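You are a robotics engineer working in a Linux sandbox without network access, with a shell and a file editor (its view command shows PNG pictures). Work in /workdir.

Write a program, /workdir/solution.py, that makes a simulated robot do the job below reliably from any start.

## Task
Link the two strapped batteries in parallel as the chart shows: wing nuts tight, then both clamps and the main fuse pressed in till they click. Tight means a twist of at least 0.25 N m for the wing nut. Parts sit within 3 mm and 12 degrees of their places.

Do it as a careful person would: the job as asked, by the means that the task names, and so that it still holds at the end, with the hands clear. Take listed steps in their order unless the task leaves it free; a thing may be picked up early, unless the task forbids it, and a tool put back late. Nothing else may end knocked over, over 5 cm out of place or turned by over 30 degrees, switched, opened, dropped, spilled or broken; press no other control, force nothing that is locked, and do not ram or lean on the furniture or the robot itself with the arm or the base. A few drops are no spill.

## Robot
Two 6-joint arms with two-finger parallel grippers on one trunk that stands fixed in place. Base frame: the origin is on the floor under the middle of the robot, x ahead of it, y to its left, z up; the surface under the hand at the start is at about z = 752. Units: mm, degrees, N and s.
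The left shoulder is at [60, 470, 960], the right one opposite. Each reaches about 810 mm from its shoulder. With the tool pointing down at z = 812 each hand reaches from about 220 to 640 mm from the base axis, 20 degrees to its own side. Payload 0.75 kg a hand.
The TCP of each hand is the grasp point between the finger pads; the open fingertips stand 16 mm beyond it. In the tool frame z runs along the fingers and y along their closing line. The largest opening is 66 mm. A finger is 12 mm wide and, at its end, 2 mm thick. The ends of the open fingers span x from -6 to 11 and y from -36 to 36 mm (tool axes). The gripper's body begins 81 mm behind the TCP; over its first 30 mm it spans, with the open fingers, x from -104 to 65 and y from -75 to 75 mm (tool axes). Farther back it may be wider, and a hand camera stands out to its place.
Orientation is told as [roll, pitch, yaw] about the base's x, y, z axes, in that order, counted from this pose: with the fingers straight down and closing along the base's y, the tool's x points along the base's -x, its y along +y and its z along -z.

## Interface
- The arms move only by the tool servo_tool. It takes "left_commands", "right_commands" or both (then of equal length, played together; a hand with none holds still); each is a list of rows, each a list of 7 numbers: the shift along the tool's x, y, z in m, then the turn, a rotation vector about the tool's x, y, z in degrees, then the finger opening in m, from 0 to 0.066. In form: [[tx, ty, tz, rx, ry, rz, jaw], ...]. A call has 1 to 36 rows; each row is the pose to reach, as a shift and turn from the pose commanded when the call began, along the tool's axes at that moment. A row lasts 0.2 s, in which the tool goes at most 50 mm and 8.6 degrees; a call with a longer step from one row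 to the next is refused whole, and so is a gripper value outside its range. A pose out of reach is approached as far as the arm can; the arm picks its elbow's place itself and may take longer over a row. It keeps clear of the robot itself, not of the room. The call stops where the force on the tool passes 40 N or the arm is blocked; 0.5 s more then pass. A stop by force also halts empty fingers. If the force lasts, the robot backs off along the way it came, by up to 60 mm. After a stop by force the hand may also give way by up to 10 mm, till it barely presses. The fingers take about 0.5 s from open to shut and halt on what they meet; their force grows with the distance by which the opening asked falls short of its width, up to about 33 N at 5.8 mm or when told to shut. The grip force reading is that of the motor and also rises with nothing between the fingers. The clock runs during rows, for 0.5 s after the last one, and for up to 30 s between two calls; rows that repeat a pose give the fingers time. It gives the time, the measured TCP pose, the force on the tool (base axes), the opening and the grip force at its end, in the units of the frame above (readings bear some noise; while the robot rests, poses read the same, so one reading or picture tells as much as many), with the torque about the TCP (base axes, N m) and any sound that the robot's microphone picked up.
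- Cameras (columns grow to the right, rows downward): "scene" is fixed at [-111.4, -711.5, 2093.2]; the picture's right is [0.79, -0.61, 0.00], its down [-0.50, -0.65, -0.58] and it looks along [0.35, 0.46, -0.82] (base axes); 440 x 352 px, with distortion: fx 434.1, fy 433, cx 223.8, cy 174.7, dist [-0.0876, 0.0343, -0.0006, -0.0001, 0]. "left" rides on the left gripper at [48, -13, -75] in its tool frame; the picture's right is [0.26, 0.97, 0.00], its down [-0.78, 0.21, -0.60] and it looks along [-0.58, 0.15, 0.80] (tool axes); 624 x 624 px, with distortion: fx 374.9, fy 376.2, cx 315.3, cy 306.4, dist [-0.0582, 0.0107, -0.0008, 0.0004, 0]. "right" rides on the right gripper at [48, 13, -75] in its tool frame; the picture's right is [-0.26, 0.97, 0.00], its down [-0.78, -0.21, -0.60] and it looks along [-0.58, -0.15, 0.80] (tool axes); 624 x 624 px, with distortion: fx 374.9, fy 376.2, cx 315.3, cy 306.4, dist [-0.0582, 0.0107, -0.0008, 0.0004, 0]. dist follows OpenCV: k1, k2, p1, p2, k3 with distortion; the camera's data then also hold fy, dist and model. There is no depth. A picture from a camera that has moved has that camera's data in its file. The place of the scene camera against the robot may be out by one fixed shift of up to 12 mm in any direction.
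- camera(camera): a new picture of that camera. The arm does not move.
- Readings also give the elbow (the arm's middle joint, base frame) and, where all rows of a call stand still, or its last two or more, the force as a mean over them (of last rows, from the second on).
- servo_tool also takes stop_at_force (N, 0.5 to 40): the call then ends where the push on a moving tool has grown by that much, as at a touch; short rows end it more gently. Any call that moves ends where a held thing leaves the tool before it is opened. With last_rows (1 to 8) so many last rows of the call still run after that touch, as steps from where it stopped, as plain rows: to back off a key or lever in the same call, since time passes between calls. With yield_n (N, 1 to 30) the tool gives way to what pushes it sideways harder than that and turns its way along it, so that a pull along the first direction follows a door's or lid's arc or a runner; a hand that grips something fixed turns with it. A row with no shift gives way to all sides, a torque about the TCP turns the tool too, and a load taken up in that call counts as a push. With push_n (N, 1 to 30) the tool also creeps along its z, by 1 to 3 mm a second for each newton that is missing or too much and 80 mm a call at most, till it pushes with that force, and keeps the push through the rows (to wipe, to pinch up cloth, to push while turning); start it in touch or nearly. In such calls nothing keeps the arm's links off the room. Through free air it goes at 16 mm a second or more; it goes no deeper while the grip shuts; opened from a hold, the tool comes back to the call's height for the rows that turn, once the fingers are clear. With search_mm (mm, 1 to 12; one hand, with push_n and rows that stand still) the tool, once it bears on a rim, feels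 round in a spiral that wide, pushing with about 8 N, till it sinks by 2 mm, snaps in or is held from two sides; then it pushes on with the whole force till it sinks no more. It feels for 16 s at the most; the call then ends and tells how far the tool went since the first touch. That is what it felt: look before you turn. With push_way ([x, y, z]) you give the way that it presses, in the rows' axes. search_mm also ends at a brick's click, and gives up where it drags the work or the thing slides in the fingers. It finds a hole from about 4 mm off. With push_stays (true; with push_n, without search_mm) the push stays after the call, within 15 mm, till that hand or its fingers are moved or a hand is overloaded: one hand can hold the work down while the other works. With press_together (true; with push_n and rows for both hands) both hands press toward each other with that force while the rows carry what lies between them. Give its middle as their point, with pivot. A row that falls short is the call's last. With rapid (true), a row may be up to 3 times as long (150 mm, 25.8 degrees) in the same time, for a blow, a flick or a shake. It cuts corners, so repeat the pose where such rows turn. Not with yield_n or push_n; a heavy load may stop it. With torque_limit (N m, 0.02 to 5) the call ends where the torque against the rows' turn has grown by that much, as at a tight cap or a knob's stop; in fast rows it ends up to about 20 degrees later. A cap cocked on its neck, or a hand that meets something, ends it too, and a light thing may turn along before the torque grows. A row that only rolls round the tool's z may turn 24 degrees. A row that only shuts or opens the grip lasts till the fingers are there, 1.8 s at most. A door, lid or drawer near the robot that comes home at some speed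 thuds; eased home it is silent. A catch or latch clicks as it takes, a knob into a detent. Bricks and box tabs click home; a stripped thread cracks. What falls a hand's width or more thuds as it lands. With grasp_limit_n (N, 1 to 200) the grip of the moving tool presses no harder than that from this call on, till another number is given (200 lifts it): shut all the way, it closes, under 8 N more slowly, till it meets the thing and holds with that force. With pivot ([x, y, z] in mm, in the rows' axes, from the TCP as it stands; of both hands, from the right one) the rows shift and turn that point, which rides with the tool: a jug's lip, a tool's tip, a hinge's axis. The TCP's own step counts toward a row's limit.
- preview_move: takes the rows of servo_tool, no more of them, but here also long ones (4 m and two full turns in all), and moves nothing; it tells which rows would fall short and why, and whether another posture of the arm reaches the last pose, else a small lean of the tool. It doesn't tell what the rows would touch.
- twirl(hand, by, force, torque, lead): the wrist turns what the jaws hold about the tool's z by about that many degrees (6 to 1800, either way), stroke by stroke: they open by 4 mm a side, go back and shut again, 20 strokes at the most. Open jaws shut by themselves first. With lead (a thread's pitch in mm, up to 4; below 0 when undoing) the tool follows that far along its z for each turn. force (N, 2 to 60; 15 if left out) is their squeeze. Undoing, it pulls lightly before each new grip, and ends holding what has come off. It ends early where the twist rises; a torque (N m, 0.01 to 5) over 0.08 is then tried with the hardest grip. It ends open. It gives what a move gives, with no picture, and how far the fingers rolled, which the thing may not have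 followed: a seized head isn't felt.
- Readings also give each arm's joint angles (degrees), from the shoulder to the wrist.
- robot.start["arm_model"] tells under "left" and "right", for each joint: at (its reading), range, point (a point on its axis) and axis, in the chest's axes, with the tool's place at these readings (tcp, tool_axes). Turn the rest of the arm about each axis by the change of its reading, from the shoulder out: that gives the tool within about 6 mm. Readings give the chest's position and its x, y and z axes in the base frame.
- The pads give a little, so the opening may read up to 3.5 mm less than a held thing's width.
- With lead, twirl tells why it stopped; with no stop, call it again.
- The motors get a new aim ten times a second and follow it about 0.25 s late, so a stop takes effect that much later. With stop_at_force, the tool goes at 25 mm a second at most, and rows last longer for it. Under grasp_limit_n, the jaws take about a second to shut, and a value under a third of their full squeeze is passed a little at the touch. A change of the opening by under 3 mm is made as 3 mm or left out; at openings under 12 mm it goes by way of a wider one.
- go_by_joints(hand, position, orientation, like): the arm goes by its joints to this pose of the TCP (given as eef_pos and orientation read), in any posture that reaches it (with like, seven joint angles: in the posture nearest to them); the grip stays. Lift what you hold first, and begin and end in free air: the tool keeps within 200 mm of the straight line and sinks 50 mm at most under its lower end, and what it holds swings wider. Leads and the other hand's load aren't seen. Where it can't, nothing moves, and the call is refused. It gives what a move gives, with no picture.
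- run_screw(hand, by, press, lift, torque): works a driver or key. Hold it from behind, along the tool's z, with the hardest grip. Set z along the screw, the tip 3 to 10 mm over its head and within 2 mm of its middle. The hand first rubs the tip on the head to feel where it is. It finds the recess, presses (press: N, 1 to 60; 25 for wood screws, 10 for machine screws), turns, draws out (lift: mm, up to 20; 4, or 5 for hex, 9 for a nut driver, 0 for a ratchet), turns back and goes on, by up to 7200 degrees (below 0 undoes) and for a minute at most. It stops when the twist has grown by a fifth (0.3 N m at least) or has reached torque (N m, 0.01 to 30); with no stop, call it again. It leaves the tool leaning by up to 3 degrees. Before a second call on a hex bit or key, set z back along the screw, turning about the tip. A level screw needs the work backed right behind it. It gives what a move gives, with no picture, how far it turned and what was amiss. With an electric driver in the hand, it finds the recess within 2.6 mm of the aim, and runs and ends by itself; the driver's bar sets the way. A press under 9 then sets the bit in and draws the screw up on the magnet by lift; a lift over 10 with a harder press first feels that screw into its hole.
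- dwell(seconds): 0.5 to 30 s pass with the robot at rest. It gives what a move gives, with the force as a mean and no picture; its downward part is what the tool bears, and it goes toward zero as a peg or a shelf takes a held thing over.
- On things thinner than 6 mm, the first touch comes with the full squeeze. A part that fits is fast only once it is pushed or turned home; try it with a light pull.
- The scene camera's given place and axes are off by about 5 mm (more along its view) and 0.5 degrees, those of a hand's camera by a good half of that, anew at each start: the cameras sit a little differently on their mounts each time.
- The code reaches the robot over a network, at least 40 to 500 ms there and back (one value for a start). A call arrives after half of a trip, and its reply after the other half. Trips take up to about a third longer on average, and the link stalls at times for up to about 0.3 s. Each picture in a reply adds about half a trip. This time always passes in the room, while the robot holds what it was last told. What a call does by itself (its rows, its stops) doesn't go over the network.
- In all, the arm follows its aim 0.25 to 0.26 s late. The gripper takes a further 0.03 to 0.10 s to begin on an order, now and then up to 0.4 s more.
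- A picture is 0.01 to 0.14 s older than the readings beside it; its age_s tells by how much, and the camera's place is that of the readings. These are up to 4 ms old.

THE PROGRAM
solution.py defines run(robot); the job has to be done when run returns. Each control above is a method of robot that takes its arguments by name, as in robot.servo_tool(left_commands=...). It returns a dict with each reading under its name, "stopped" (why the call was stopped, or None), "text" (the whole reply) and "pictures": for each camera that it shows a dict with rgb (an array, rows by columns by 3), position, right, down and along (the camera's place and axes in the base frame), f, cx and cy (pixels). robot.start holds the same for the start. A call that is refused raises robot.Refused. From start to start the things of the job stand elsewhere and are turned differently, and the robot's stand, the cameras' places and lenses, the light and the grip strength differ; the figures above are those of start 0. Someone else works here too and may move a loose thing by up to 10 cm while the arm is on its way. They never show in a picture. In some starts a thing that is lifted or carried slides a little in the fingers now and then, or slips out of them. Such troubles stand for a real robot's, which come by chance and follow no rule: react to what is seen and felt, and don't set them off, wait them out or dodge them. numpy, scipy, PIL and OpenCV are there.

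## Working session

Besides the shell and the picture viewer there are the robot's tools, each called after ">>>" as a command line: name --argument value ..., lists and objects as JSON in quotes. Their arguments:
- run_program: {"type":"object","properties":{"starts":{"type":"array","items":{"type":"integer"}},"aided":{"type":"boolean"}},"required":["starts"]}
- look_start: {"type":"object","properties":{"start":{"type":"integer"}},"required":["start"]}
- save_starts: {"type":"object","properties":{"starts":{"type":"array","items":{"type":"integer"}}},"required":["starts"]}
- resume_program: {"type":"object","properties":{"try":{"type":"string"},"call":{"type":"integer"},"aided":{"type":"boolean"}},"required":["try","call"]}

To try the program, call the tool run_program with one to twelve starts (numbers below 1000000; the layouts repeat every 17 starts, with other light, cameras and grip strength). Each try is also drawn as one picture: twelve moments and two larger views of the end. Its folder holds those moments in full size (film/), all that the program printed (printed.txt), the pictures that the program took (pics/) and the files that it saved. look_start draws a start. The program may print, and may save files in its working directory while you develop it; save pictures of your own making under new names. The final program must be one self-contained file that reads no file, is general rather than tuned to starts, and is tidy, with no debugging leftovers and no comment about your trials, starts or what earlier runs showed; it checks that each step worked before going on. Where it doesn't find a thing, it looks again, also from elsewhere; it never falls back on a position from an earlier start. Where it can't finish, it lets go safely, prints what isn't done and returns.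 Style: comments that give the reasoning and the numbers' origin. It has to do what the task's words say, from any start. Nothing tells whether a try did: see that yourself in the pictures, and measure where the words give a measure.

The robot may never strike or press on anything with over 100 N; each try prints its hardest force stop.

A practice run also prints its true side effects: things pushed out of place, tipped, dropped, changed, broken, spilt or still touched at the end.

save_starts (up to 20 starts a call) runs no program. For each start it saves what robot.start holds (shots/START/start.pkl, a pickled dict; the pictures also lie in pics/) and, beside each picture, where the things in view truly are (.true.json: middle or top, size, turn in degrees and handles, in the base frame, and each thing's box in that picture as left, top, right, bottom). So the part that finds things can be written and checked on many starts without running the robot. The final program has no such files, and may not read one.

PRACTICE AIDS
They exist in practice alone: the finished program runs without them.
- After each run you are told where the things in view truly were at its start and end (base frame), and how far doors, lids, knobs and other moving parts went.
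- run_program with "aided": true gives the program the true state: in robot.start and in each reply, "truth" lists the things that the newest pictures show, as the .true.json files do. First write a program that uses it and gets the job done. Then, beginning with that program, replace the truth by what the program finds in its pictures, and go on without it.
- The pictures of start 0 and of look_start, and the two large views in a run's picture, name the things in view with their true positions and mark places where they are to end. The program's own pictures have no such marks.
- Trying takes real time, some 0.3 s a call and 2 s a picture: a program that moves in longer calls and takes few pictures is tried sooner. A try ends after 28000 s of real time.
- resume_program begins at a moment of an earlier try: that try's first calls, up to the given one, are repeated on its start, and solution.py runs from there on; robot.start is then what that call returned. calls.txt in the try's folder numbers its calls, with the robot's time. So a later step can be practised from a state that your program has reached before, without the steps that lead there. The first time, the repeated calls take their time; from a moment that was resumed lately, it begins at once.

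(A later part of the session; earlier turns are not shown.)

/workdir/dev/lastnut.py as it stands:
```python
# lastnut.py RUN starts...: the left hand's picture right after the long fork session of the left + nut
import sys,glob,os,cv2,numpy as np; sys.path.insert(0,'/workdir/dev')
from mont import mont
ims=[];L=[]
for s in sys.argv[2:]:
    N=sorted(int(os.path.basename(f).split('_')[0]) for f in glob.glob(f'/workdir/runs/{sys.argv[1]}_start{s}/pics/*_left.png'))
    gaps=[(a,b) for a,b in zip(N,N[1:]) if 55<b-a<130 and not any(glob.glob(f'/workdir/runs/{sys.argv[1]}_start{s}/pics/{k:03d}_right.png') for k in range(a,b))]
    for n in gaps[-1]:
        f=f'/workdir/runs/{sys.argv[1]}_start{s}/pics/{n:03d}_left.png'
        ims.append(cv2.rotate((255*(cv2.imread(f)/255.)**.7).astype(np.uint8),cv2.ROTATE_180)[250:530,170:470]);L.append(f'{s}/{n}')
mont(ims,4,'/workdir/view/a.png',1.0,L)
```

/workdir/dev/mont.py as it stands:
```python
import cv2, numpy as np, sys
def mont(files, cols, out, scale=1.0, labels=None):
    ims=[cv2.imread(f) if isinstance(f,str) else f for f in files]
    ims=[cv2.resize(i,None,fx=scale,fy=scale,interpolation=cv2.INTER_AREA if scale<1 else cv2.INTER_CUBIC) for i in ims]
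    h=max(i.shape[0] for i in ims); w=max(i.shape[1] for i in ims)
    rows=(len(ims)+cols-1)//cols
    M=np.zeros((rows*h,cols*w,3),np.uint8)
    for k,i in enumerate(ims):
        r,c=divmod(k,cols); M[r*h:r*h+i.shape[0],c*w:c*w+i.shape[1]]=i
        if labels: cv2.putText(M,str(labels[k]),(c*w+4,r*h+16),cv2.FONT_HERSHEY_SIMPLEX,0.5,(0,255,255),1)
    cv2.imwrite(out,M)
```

>>> run_program --starts '[265,266,267,268,269,270,271,272,273,274,275,276]'

```text
start 265: the program ran to its end; ended at 1265 s after 518 calls; force stops 0; side effects: none; picture: runs/085_start265/film.png
truly, at the start (base frame, mm): red ring lug middle [366.0, -229.0, 746.0], turned -102.0 degrees; red ring lug middle [410.0, -386.0, 746.0], turned 133.0 degrees; black ring lug middle [319.0, 562.0, 746.0], turned -49.0 degrees; black ring lug middle [355.0, 402.0, 746.0], turned 75.0 degrees; wing nut middle [310.0, -131.0, 751.0], turned 24.0 degrees; wing nut middle [518.0, -154.0, 751.0], turned 48.0 degrees; red push-on clamp middle [666.0, -359.0, 752.0], turned -172.0 degrees; wing nut middle [453.0, 360.0, 751.0], turned 18.0 degrees; wing nut middle [426.0, 440.0, 751.0], turned -4.0 degrees; black push-on clamp middle [623.0, 625.0, 752.0], turned 3.0 degrees; main fuse middle [553.0, 396.0, 759.0], turned 15.0 degrees; black link middle [362.0, 488.0, 745.0]; fuse rest middle [554.0, 395.0, 746.0], turned 15.0 degrees; red link middle [363.0, -314.0, 745.0]
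truly, at the end (base frame, mm): red ring lug middle [325.0, 38.0, 929.0], turned 117.0 degrees; black ring lug middle [613.0, 203.0, 932.0], turned -78.0 degrees; black ring lug middle [709.0, 82.0, 879.0], turned 158.0 degrees; wing nut middle [310.0, -131.0, 751.0], turned 24.0 degrees; red push-on clamp middle [666.0, -359.0, 752.0], turned -172.0 degrees; wing nut middle [453.0, 360.0, 751.0], turned 18.0 degrees; wing nut middle [426.0, 440.0, 751.0], turned -4.0 degrees; black push-on clamp middle [623.0, 625.0, 752.0], turned 3.0 degrees; main fuse middle [553.0, 396.0, 759.0], turned 15.0 degrees; red link middle [300.0, 120.0, 924.0]; black feed middle [532.0, 517.0, 745.0]; fuse rest middle [554.0, 395.0, 746.0], turned 15.0 degrees; red feed middle [534.0, -280.0, 745.0]
Trouble with the black link: the left arm was stopped: stopped in row 8 (left hand): the held thing left the tool; the commanded pose is now the measured one.
Trouble with the black link: the black lug was not picked up.
Trouble with the black link: the black lug was not picked up.
Trouble with the black link: the black lug was not picked up.
Trouble with the black link: the black lug was not picked up.
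Not done: the black link; the nut on the right - stud; the nut on the right + stud; the nut on the left - stud; the nut on the left + stud; the red clamp; laying out the fuse; the black clamp; the fuse; standing back.

start 266: the program ran to its end; ended at 2089 s after 1065 calls; force stops 0; side effects: none; picture: runs/085_start266/film.png
truly, at the start (base frame, mm): red ring lug middle [316.0, -365.0, 746.0], turned -113.0 degrees; red ring lug middle [331.0, -527.0, 746.0], turned 123.0 degrees; black ring lug middle [391.0, 412.0, 746.0], turned -86.0 degrees; black ring lug middle [326.0, 262.0, 746.0], turned 39.0 degrees; wing nut middle [436.0, -362.0, 751.0], turned -28.0 degrees; wing nut middle [532.0, -468.0, 751.0], turned 22.0 degrees; red push-on clamp middle [676.0, -544.0, 752.0], turned 174.0 degrees; wing nut middle [290.0, 196.0, 751.0], turned -27.0 degrees; wing nut middle [348.0, 169.0, 751.0], turned 45.0 degrees; main fuse middle [608.0, 349.0, 759.0], turned 1.0 degrees; red link middle [298.0, -448.0, 745.0]; black link middle [382.0, 326.0, 745.0]
truly, at the end (base frame, mm): red ring lug middle [326.0, -162.0, 929.0], turned 117.0 degrees; black ring lug middle [614.0, 1.0, 929.0], turned -62.0 degrees; black ring lug middle [614.0, -163.0, 929.0], turned 62.0 degrees; wing nut middle [335.0, -180.0, 937.0], turned 92.0 degrees; wing nut middle [605.0, -180.0, 937.0], turned -80.0 degrees; red push-on clamp middle [396.0, -194.0, 935.0], turned -88.0 degrees; wing nut middle [605.0, 20.0, 937.0], turned 31.0 degrees; wing nut middle [335.0, 20.0, 937.0], turned -170.0 degrees; black push-on clamp middle [545.0, 34.0, 935.0], turned -89.0 degrees; main fuse middle [675.0, -394.0, 779.0], turned -90.0 degrees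; red link middle [301.0, -80.0, 928.0]; red feed middle [477.0, -350.0, 823.0]; black feed middle [541.0, 189.0, 840.0]; black link middle [640.0, -81.0, 928.0]
All done.

start 267: the program ran to its end; ended at 1656 s after 1044 calls; force stops 0; side effects: none; picture: runs/085_start267/film.png
truly, at the start (base frame, mm): red ring lug middle [298.0, -245.0, 746.0], turned -109.0 degrees; red ring lug middle [324.0, -406.0, 746.0], turned 127.0 degrees; black ring lug middle [324.0, 440.0, 746.0], turned -58.0 degrees; black ring lug middle [335.0, 277.0, 746.0], turned 66.0 degrees; wing nut middle [530.0, -317.0, 751.0], turned 6.0 degrees; wing nut middle [490.0, -239.0, 751.0], turned -19.0 degrees; red push-on clamp middle [678.0, -480.0, 752.0], turned -175.0 degrees; black push-on clamp middle [615.0, 487.0, 752.0], turned -2.0 degrees; main fuse middle [564.0, 285.0, 759.0], turned 5.0 degrees; red link middle [286.0, -329.0, 745.0]; black link middle [355.0, 360.0, 745.0]
truly, at the end (base frame, mm): red ring lug middle [326.0, 102.0, 929.0], turned -117.0 degrees; red ring lug middle [326.0, -62.0, 929.0], turned 117.0 degrees; black ring lug middle [614.0, 101.0, 929.0], turned -62.0 degrees; black ring lug middle [614.0, -62.0, 929.0], turned 62.0 degrees; wing nut middle [335.0, -80.0, 937.0], turned -79.0 degrees; wing nut middle [605.0, -80.0, 937.0], turned -73.0 degrees; red push-on clamp middle [395.0, -94.0, 935.0], turned -90.0 degrees; wing nut middle [335.0, 120.0, 937.0], turned -175.0 degrees; wing nut middle [605.0, 120.0, 937.0], turned 36.0 degrees; black push-on clamp middle [545.0, 134.0, 935.0], turned -89.0 degrees; main fuse middle [675.0, -294.0, 779.0], turned 90.0 degrees; red link middle [301.0, 20.0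, 928.0]; red feed middle [469.0, -248.0, 817.0]; black feed middle [540.0, 281.0, 840.0]; black link middle [640.0, 20.0, 928.0]
All done.

start 268: the program ran to its end; ended at 3268 s after 2634 calls; force stops 19, the hardest at 40 N; side effects: none; picture: runs/085_start268/film.png
truly, at the start (base frame, mm): red ring lug middle [296.0, -269.0, 746.0], turned -120.0 degrees; red ring lug middle [291.0, -432.0, 746.0], turned 116.0 degrees; black ring lug middle [362.0, 480.0, 746.0], turned -77.0 degrees; black ring lug middle [321.0, 322.0, 746.0], turned 47.0 degrees; wing nut middle [524.0, -259.0, 751.0], turned 31.0 degrees; wing nut middle [547.0, -357.0, 751.0], turned 3.0 degrees; red push-on clamp middle [646.0, -479.0, 752.0], turned -179.0 degrees; wing nut middle [390.0, 361.0, 751.0], turned -6.0 degrees; wing nut middle [466.0, 295.0, 751.0], turned -19.0 degrees; black push-on clamp middle [651.0, 551.0, 752.0], turned 0.0 degrees; main fuse middle [656.0, 441.0, 759.0], turned 5.0 degrees; red link middle [268.0, -350.0, 745.0]
truly, at the end (base frame, mm): red ring lug middle [326.0, 102.0, 929.0], turned -117.0 degrees; red ring lug middle [326.0, -62.0, 929.0], turned 117.0 degrees; black ring lug middle [614.0, 101.0, 929.0], turned -63.0 degrees; black ring lug middle [614.0, -62.0, 929.0], turned 62.0 degrees; wing nut middle [335.0, -80.0, 937.0], turned 117.0 degrees; wing nut middle [605.0, -80.0, 937.0], turned -72.0 degrees; red push-on clamp middle [395.0, -94.0, 935.0], turned -90.0 degrees; wing nut middle [605.0, 120.0, 937.0], turned 3.0 degrees; wing nut middle [335.0, 120.0, 937.0], turned -171.0 degrees; black push-on clamp middle [545.0, 134.0, 935.0], turned -92.0 degrees; main fuse middle [688.0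, 406.0, 751.0], turned 20.0 degrees; black feed middle [547.0, 294.0, 842.0]; red feed middle [468.0, -246.0, 818.0]; red link middle [301.0, 20.0, 928.0]
Trouble with laying out the fuse: the left arm was stopped: stopped in row 5 (left hand): the held thing left the tool; the commanded pose is now the measured one.
Trouble with the fuse: the fuse was not picked up.
Trouble with the fuse: the fuse was not picked up.
Trouble with the fuse: the fuse was not picked up.
Trouble with the fuse: the fuse was not picked up.
Trouble with the fuse: the fuse was not picked up.
Not done: the fuse; standing back.

start 269: the program ran to its end; ended at 1698 s after 1102 calls; force stops 0; side effects: none; picture: runs/085_start269/film.png
truly, at the start (base frame, mm): red ring lug middle [332.0, -189.0, 746.0], turned -106.0 degrees; red ring lug middle [366.0, -349.0, 746.0], turned 130.0 degrees; black ring lug middle [311.0, 579.0, 746.0], turned -52.0 degrees; black ring lug middle [340.0, 418.0, 746.0], turned 72.0 degrees; wing nut middle [389.0, -151.0, 751.0], turned 22.0 degrees; wing nut middle [450.0, -172.0, 751.0], turned 13.0 degrees; red push-on clamp middle [686.0, -364.0, 752.0], turned 174.0 degrees; wing nut middle [480.0, 425.0, 751.0], turned 22.0 degrees; wing nut middle [423.0, 476.0, 751.0], turned -5.0 degrees; black push-on clamp middle [606.0, 629.0, 752.0], turned -6.0 degrees; main fuse middle [569.0, 535.0, 759.0], turned -8.0 degrees; red link middle [324.0, -274.0, 745.0]; black link middle [351.0, 503.0, 745.0]
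truly, at the end (base frame, mm): red ring lug middle [326.0, 38.0, 929.0], turned 117.0 degrees; black ring lug middle [614.0, 202.0, 929.0], turned -63.0 degrees; black ring lug middle [614.0, 38.0, 929.0], turned 62.0 degrees; wing nut middle [605.0, 20.0, 937.0], turned -72.0 degrees; wing nut middle [335.0, 20.0, 937.0], turned -56.0 degrees; red push-on clamp middle [396.0, 6.0, 935.0], turned -88.0 degrees; wing nut middle [335.0, 220.0, 937.0], turned -155.0 degrees; wing nut middle [605.0, 220.0, 937.0], turned -140.0 degrees; black push-on clamp middle [545.0, 234.0, 935.0], turned -89.0 degrees; main fuse middle [675.0, -194.0, 779.0], turned -90.0 degrees; red link middle [301.0, 120.0, 928.0]; red feed middle [476.0, -151.0, 823.0]; black feed middle [537.0, 382.0, 839.0]; black link middle [639.0, 120.0, 928.0]
All done.

start 270: the program ran to its end; ended at 1701 s after 1082 calls; force stops 0; side effects: none; picture: runs/085_start270/film.png
truly, at the start (base frame, mm): red ring lug middle [384.0, -225.0, 746.0], turned -115.0 degrees; red ring lug middle [393.0, -388.0, 746.0], turned 121.0 degrees; black ring lug middle [349.0, 504.0, 746.0], turned -43.0 degrees; black ring lug middle [403.0, 350.0, 746.0], turned 81.0 degrees; wing nut middle [491.0, -220.0, 751.0], turned -6.0 degrees; wing nut middle [481.0, -293.0, 751.0], turned 47.0 degrees; red push-on clamp middle [723.0, -402.0, 752.0], turned -174.0 degrees; wing nut middle [603.0, 326.0, 751.0], turned 10.0 degrees; wing nut middle [480.0, 374.0, 751.0], turned 47.0 degrees; black push-on clamp middle [697.0, 591.0, 752.0], turned 5.0 degrees; main fuse middle [654.0, 485.0, 759.0], turned -31.0 degrees; red link middle [363.0, -308.0, 745.0]; black link middle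 [400.0, 436.0, 745.0]
truly, at the end (base frame, mm): red ring lug middle [376.0, 152.0, 929.0], turned -117.0 degrees; red ring lug middle [376.0, -12.0, 929.0], turned 117.0 degrees; black ring lug middle [664.0, 152.0, 929.0], turned -63.0 degrees; black ring lug middle [664.0, -12.0, 929.0], turned 62.0 degrees; wing nut middle [385.0, -30.0, 937.0], turned 114.0 degrees; wing nut middle [655.0, -30.0, 937.0], turned -70.0 degrees; red push-on clamp middle [445.0, -44.0, 935.0], turned -90.0 degrees; wing nut middle [655.0, 170.0, 937.0], turned 39.0 degrees; wing nut middle [385.0, 170.0, 937.0], turned 16.0 degrees; black push-on clamp middle [595.0, 184.0, 935.0], turned -90.0 degrees; main fuse middle [725.0, -244.0, 779.0], turned -90.0 degrees; red link middle [351.0, 70.0, 928.0]; red feed middle [521.0, -198.0, 819.0]; black feed middle [594.0, 341.0, 840.0]; black link middle [689.0, 70.0, 928.0]
All done.

start 271: the program ran to its end; ended at 1765 s after 1015 calls; force stops 0; side effects: none; picture: runs/085_start271/film.png
truly, at the start (base frame, mm): red ring lug middle [290.0, -340.0, 746.0], turned -120.0 degrees; red ring lug middle [284.0, -503.0, 746.0], turned 115.0 degrees; black ring lug middle [337.0, 461.0, 746.0], turned -77.0 degrees; black ring lug middle [294.0, 304.0, 746.0], turned 47.0 degrees; wing nut middle [379.0, -304.0, 751.0], turned -31.0 degrees; wing nut middle [295.0, -418.0, 751.0], turned 30.0 degrees; red push-on clamp middle [621.0, -500.0, 752.0], turned 180.0 degrees; wing nut middle [428.0, 278.0, 751.0], turned -14.0 degrees; wing nut middle [397.0, 334.0, 751.0], turned -5.0 degrees; black push-on clamp middle [553.0, 475.0, 752.0], turned -4.0 degrees; main fuse middle [588.0, 402.0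, 759.0], turned 28.0 degrees; black link middle [340.0, 375.0, 745.0]
truly, at the end (base frame, mm): red ring lug middle [277.0, -112.0, 929.0], turned 117.0 degrees; black ring lug middle [564.0, 51.0, 929.0], turned -62.0 degrees; black ring lug middle [564.0, -112.0, 929.0], turned 62.0 degrees; wing nut middle [285.0, -130.0, 937.0], turned 113.0 degrees; wing nut middle [555.0, -130.0, 937.0], turned 106.0 degrees; red push-on clamp middle [345.0, -144.0, 935.0], turned -89.0 degrees; wing nut middle [555.0, 70.0, 937.0], turned 23.0 degrees; black push-on clamp middle [495.0, 84.0, 935.0], turned -91.0 degrees; main fuse middle [625.0, -344.0, 779.0], turned 90.0 degrees; red link middle [251.0, -30.0, 928.0]; red feed middle [424.0, -300.0, 823.0]; black feed middle [488.0, 232.0, 840.0]; black link middle [590.0, -31.0, 928.0]
All done.

start 272: the program ran to its end; ended at 1451 s after 988 calls; force stops 0; side effects: none; picture: runs/085_start272/film.png
truly, at the start (base frame, mm): red ring lug middle [266.0, -259.0, 746.0], turned -95.0 degrees; red ring lug middle [331.0, -409.0, 746.0], turned 141.0 degrees; black ring lug middle [315.0, 541.0, 746.0], turned -69.0 degrees; black ring lug middle [296.0, 379.0, 746.0], turned 55.0 degrees; wing nut middle [365.0, -215.0, 751.0], turned -33.0 degrees; wing nut middle [363.0, -319.0, 751.0], turned 14.0 degrees; red push-on clamp middle [630.0, -429.0, 752.0], turned 174.0 degrees; wing nut middle [411.0, 356.0, 751.0], turned -22.0 degrees; wing nut middle [363.0, 401.0, 751.0], turned 5.0 degrees; black push-on clamp middle [607.0, 566.0, 752.0], turned 5.0 degrees; main fuse middle [583.0, 501.0, 759.0], turned -3.0 degrees; black link middle [331.0, 457.0, 745.0]; black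 feed middle [497.0, 467.0, 745.0]; red link middle [275.0, -344.0, 745.0]
truly, at the end (base frame, mm): red ring lug middle [276.0, 152.0, 929.0], turned -117.0 degrees; red ring lug middle [276.0, -12.0, 929.0], turned 118.0 degrees; black ring lug middle [564.0, 151.0, 929.0], turned -63.0 degrees; black ring lug middle [564.0, -12.0, 929.0], turned 62.0 degrees; wing nut middle [285.0, -30.0, 937.0], turned -64.0 degrees; wing nut middle [555.0, -30.0, 937.0], turned -61.0 degrees; red push-on clamp middle [345.0, -44.0, 935.0], turned -90.0 degrees; wing nut middle [285.0, 170.0, 937.0], turned -174.0 degrees; wing nut middle [555.0, 170.0, 937.0], turned 32.0 degrees; black push-on clamp middle [495.0, 184.0, 935.0], turned -91.0 degrees; main fuse middle [625.0, -244.0, 779.0], turned -90.0 degrees; red link middle [251.0, 70.0, 928.0]; red feed middle [423.0, -201.0, 821.0]; black feed middle [498.0, 341.0, 842.0]; black link middle [589.0, 70.0, 928.0]
Trouble with the nut on the left - stud: the left arm was stopped: stopped in row 3 (left hand): the arm was blocked; the commanded pose is now the measured one.
All done.

start 273: the program ran to its end; ended at 1658 s after 983 calls; force stops 0; side effects: none; picture: runs/085_start273/film.png
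truly, at the start (base frame, mm): red ring lug middle [307.0, -295.0, 746.0], turned -101.0 degrees; red ring lug middle [355.0, -451.0, 746.0], turned 135.0 degrees; black ring lug middle [295.0, 517.0, 746.0], turned -57.0 degrees; black ring lug middle [308.0, 354.0, 746.0], turned 67.0 degrees; wing nut middle [542.0, -240.0, 751.0], turned 9.0 degrees; wing nut middle [415.0, -371.0, 751.0], turned 12.0 degrees; red push-on clamp middle [643.0, -512.0, 752.0], turned -173.0 degrees; wing nut middle [437.0, 287.0, 751.0], turned -30.0 degrees; wing nut middle [450.0, 444.0, 751.0], turned -20.0 degrees; main fuse middle [636.0, 436.0, 759.0], turned 1.0 degrees; black link middle [327.0, 438.0, 745.0]; red link middle [306.0, -381.0, 745.0]
truly, at the end (base frame, mm): red ring lug middle [326.0, 102.0, 929.0], turned -117.0 degrees; red ring lug middle [327.0, -62.0, 929.0], turned 117.0 degrees; black ring lug middle [614.0, 102.0, 929.0], turned -63.0 degrees; black ring lug middle [614.0, -62.0, 929.0], turned 62.0 degrees; wing nut middle [605.0, -80.0, 937.0], turned -70.0 degrees; wing nut middle [335.0, -80.0, 937.0], turned -70.0 degrees; red push-on clamp middle [395.0, -94.0, 935.0], turned -90.0 degrees; wing nut middle [335.0, 120.0, 937.0], turned 3.0 degrees; wing nut middle [605.0, 120.0, 937.0], turned -144.0 degrees; black push-on clamp middle [545.0, 134.0, 935.0], turned -91.0 degrees; main fuse middle [675.0, -294.0, 779.0], turned -90.0 degrees; red link middle [301.0, 20.0, 928.0]; red feed middle [464.0, -242.0, 814.0]; black feed middle [545.0, 288.0, 842.0]; black link middle [639.0, 20.0, 928.0]
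All done.

start 274: the program ran to its end; ended at 1595 s after 1067 calls; force stops 0; side effects: none; picture: runs/085_start274/film.png
truly, at the start (base frame, mm): red ring lug middle [364.0, -407.0, 746.0], turned -104.0 degrees; red ring lug middle [404.0, -566.0, 746.0], turned 132.0 degrees; black ring lug middle [324.0, 412.0, 746.0], turned -53.0 degrees; black ring lug middle [350.0, 251.0, 746.0], turned 71.0 degrees; wing nut middle [431.0, -415.0, 751.0], turned 30.0 degrees; wing nut middle [289.0, -345.0, 751.0], turned 38.0 degrees; red push-on clamp middle [634.0, -577.0, 752.0], turned -180.0 degrees; wing nut middle [482.0, 190.0, 751.0], turned -2.0 degrees; wing nut middle [409.0, 189.0, 751.0], turned -13.0 degrees; black push-on clamp middle [620.0, 457.0, 752.0], turned -8.0 degrees; main fuse middle [568.0, 318.0, 759.0], turned -5.0 degrees; black link middle [362.0, 336.0, 745.0]
truly, at the end (base frame, mm): red ring lug middle [326.0, 2.0, 929.0], turned -117.0 degrees; red ring lug middle [326.0, -162.0, 929.0], turned 117.0 degrees; black ring lug middle [614.0, 2.0, 929.0], turned -63.0 degrees; black ring lug middle [614.0, -162.0, 929.0], turned 62.0 degrees; wing nut middle [335.0, -180.0, 937.0], turned -77.0 degrees; wing nut middle [605.0, -180.0, 937.0], turned -89.0 degrees; red push-on clamp middle [395.0, -194.0, 935.0], turned -89.0 degrees; wing nut middle [335.0, 20.0, 937.0], turned 180.0 degrees; wing nut middle [605.0, 20.0, 937.0], turned -7.0 degrees; black push-on clamp middle [545.0, 34.0, 935.0], turned -90.0 degrees; main fuse middle [675.0, -394.0, 779.0], turned -90.0 degrees; red link middle [301.0, -80.0, 928.0]; red feed middle [468.0, -345.0, 818.0]; black feed middle [537.0, 186.0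, 840.0]; black link middle [639.0, -80.0, 928.0]
All done.

start 275: the program ran to its end; ended at 1907 s after 1062 calls; force stops 0; side effects: none; picture: runs/085_start275/film.png
truly, at the start (base frame, mm): red ring lug middle [303.0, -359.0, 746.0], turned -119.0 degrees; red ring lug middle [299.0, -522.0, 746.0], turned 116.0 degrees; black ring lug middle [354.0, 440.0, 746.0], turned -64.0 degrees; black ring lug middle [349.0, 277.0, 746.0], turned 60.0 degrees; wing nut middle [435.0, -404.0, 751.0], turned -18.0 degrees; wing nut middle [482.0, -343.0, 751.0], turned 18.0 degrees; red push-on clamp middle [674.0, -619.0, 752.0], turned -176.0 degrees; wing nut middle [402.0, 182.0, 751.0], turned -1.0 degrees; wing nut middle [317.0, 214.0, 751.0], turned 18.0 degrees; black push-on clamp middle [648.0, 418.0, 752.0], turned 3.0 degrees; main fuse middle [608.0, 357.0, 759.0], turned 4.0 degrees; red link middle [275.0, -440.0, 745.0]
truly, at the end (base frame, mm): red ring lug middle [326.0, 2.0, 929.0], turned -117.0 degrees; red ring lug middle [327.0, -162.0, 929.0], turned 117.0 degrees; black ring lug middle [614.0, 2.0, 929.0], turned -63.0 degrees; black ring lug middle [614.0, -162.0, 929.0], turned 63.0 degrees; wing nut middle [335.0, -180.0, 937.0], turned 113.0 degrees; wing nut middle [605.0, -180.0, 937.0], turned -92.0 degrees; red push-on clamp middle [395.0, -194.0, 935.0], turned -88.0 degrees; wing nut middle [605.0, 20.0, 937.0], turned 30.0 degrees; wing nut middle [335.0, 20.0, 937.0], turned -2.0 degrees; black push-on clamp middle [545.0, 34.0, 935.0], turned -88.0 degrees; main fuse middle [675.0, -394.0, 779.0], turned -90.0 degrees; red link middle [301.0, -80.0, 928.0]; red feed middle [469.0,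 -352.0, 820.0]; black feed middle [544.0, 190.0, 841.0]; black link middle [639.0, -80.0, 928.0]
All done.

start 276: the program ran to its end; ended at 1661 s after 1083 calls; force stops 0; side effects: none; picture: runs/085_start276/film.png
truly, at the start (base frame, mm): red ring lug middle [371.0, -254.0, 746.0], turned -123.0 degrees; red ring lug middle [357.0, -417.0, 746.0], turned 113.0 degrees; black ring lug middle [352.0, 489.0, 746.0], turned -61.0 degrees; black ring lug middle [354.0, 325.0, 746.0], turned 63.0 degrees; wing nut middle [471.0, -232.0, 751.0], turned -17.0 degrees; wing nut middle [532.0, -206.0, 751.0], turned 19.0 degrees; red push-on clamp middle [708.0, -446.0, 752.0], turned -174.0 degrees; wing nut middle [462.0, 331.0, 751.0], turned 15.0 degrees; wing nut middle [433.0, 444.0, 751.0], turned -8.0 degrees; black push-on clamp middle [702.0, 568.0, 752.0], turned 5.0 degrees; main fuse middle [626.0, 444.0, 759.0], turned 3.0 degrees; black link middle [379.0, 407.0, 745.0]; red link middle [338.0, -333.0, 745.0]
truly, at the end (base frame, mm): red ring lug middle [376.0, -12.0, 929.0], turned 117.0 degrees; black ring lug middle [664.0, 151.0, 929.0], turned -62.0 degrees; black ring lug middle [664.0, -12.0, 929.0], turned 62.0 degrees; wing nut middle [385.0, -30.0, 937.0], turned 116.0 degrees; wing nut middle [655.0, -30.0, 937.0], turned -68.0 degrees; red push-on clamp middle [445.0, -44.0, 935.0], turned -90.0 degrees; wing nut middle [385.0, 170.0, 937.0], turned 12.0 degrees; wing nut middle [655.0, 170.0, 937.0], turned -141.0 degrees; black push-on clamp middle [595.0, 184.0, 935.0], turned -89.0 degrees; main fuse middle [725.0, -244.0, 779.0], turned -90.0 degrees; red link middle [351.0, 70.0, 928.0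]; red feed middle [517.0, -195.0, 816.0]; black feed middle [595.0, 340.0, 841.0]; black link middle [690.0, 69.0, 928.0]
All done.
```

```bash
cd /workdir && cmp solution.py dev/final_085.py && echo same; python dev/lastnut.py 085 271 266 269 276 && cp view/a.png view/b.png; python - <<'F'
import sys,glob,os,cv2,numpy as np; sys.path.insert(0,'dev')
from mont import mont
num=lambda f:int(os.path.basename(f).split('_')[0])
F=sorted(glob.glob('runs/085_start268/pics/*_left.png'),key=num);F=[f for f in F if num(f)>1000]
print(len(F),num(F[0]),num(F[-1]))
G=F[:6]+F[6::max(1,len(F)//14)][:14]
mont([cv2.rotate((255*(cv2.imread(f)/255.)**.75).astype(np.uint8),cv2.ROTATE_180) for f in G],5,'view/c.png',.45,[num(f) for f in G])
F
```

```text
same
263 1001 2648
```

View /workdir/view/b.png

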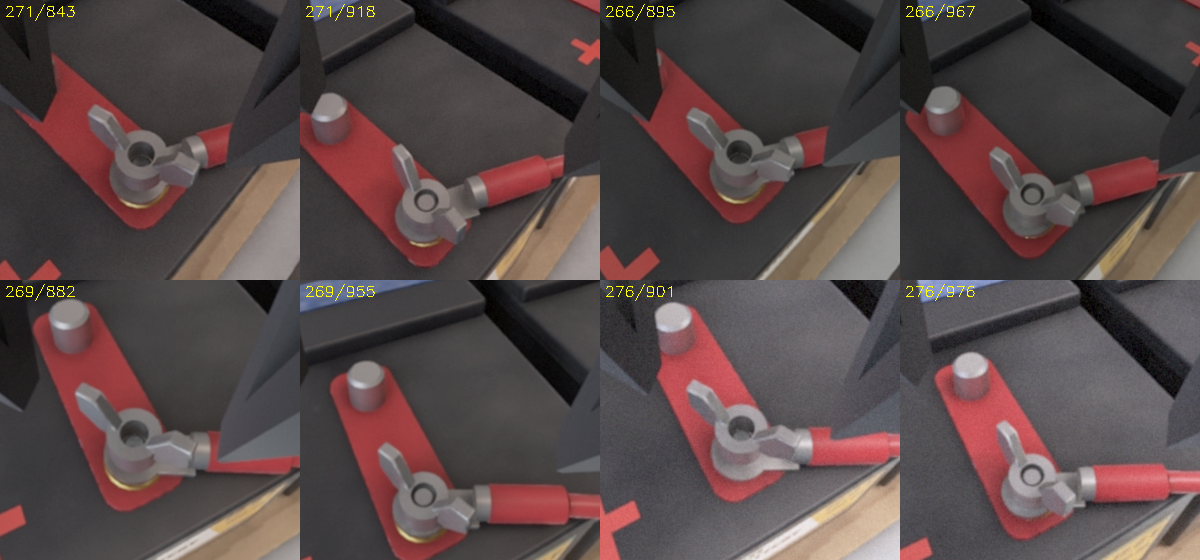

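View /workdir/view/c.png

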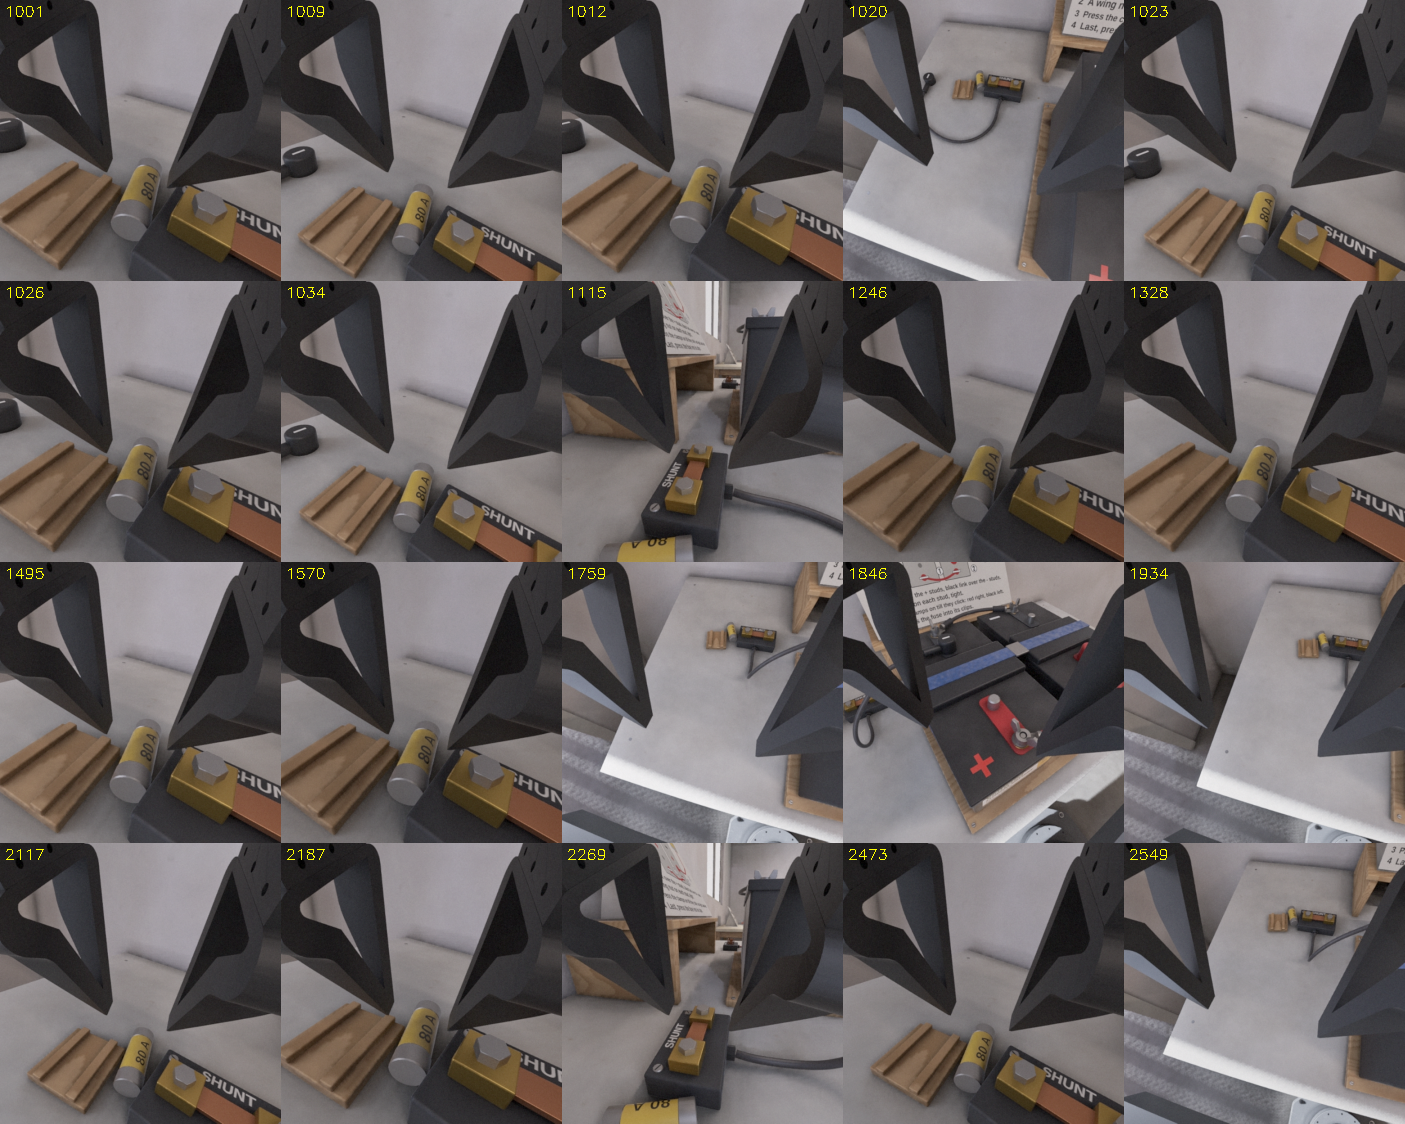

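View /workdir/runs/085_start265/film.png

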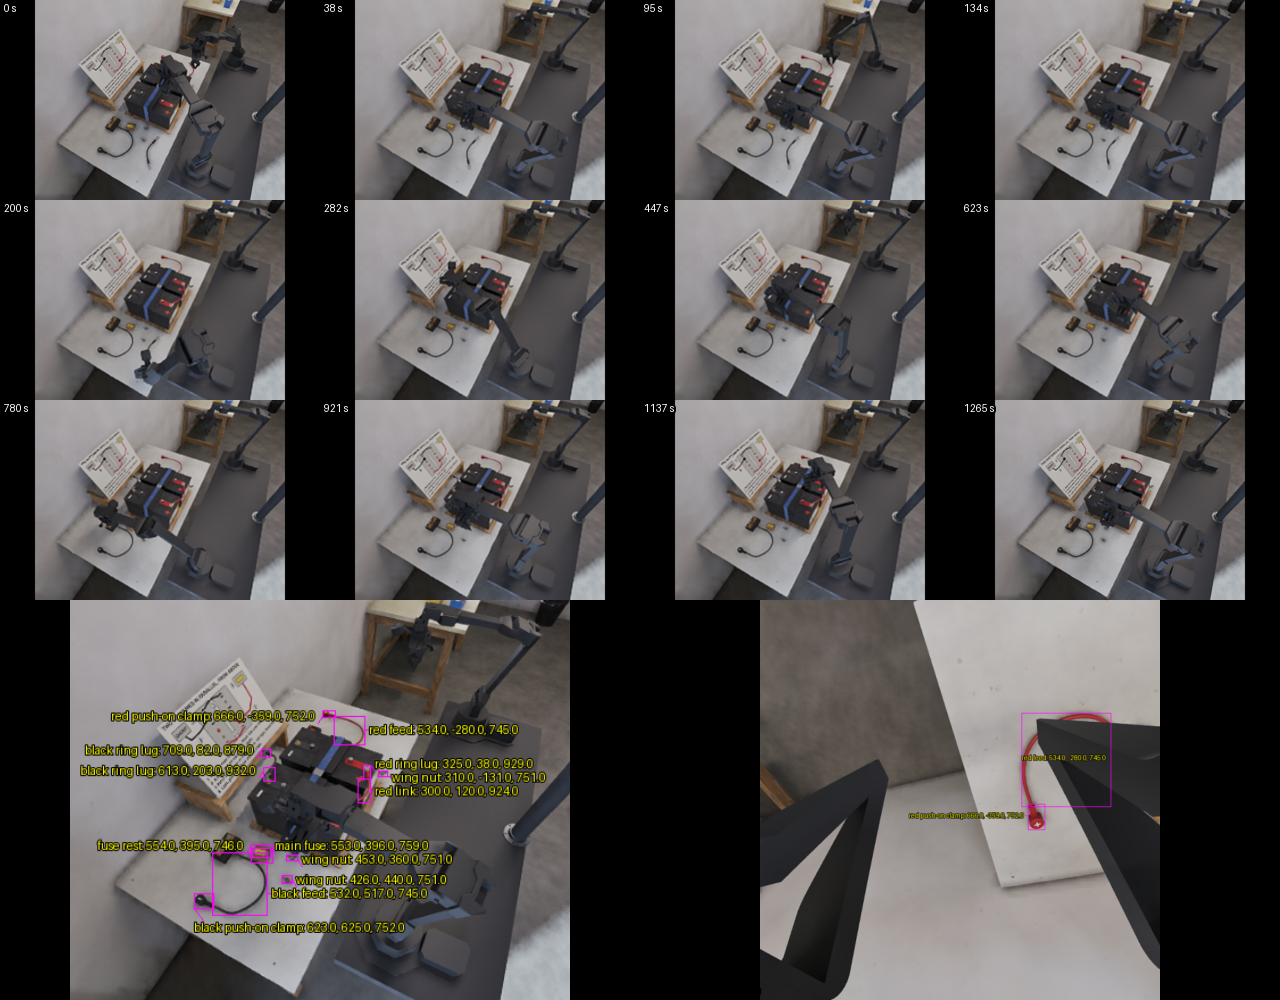

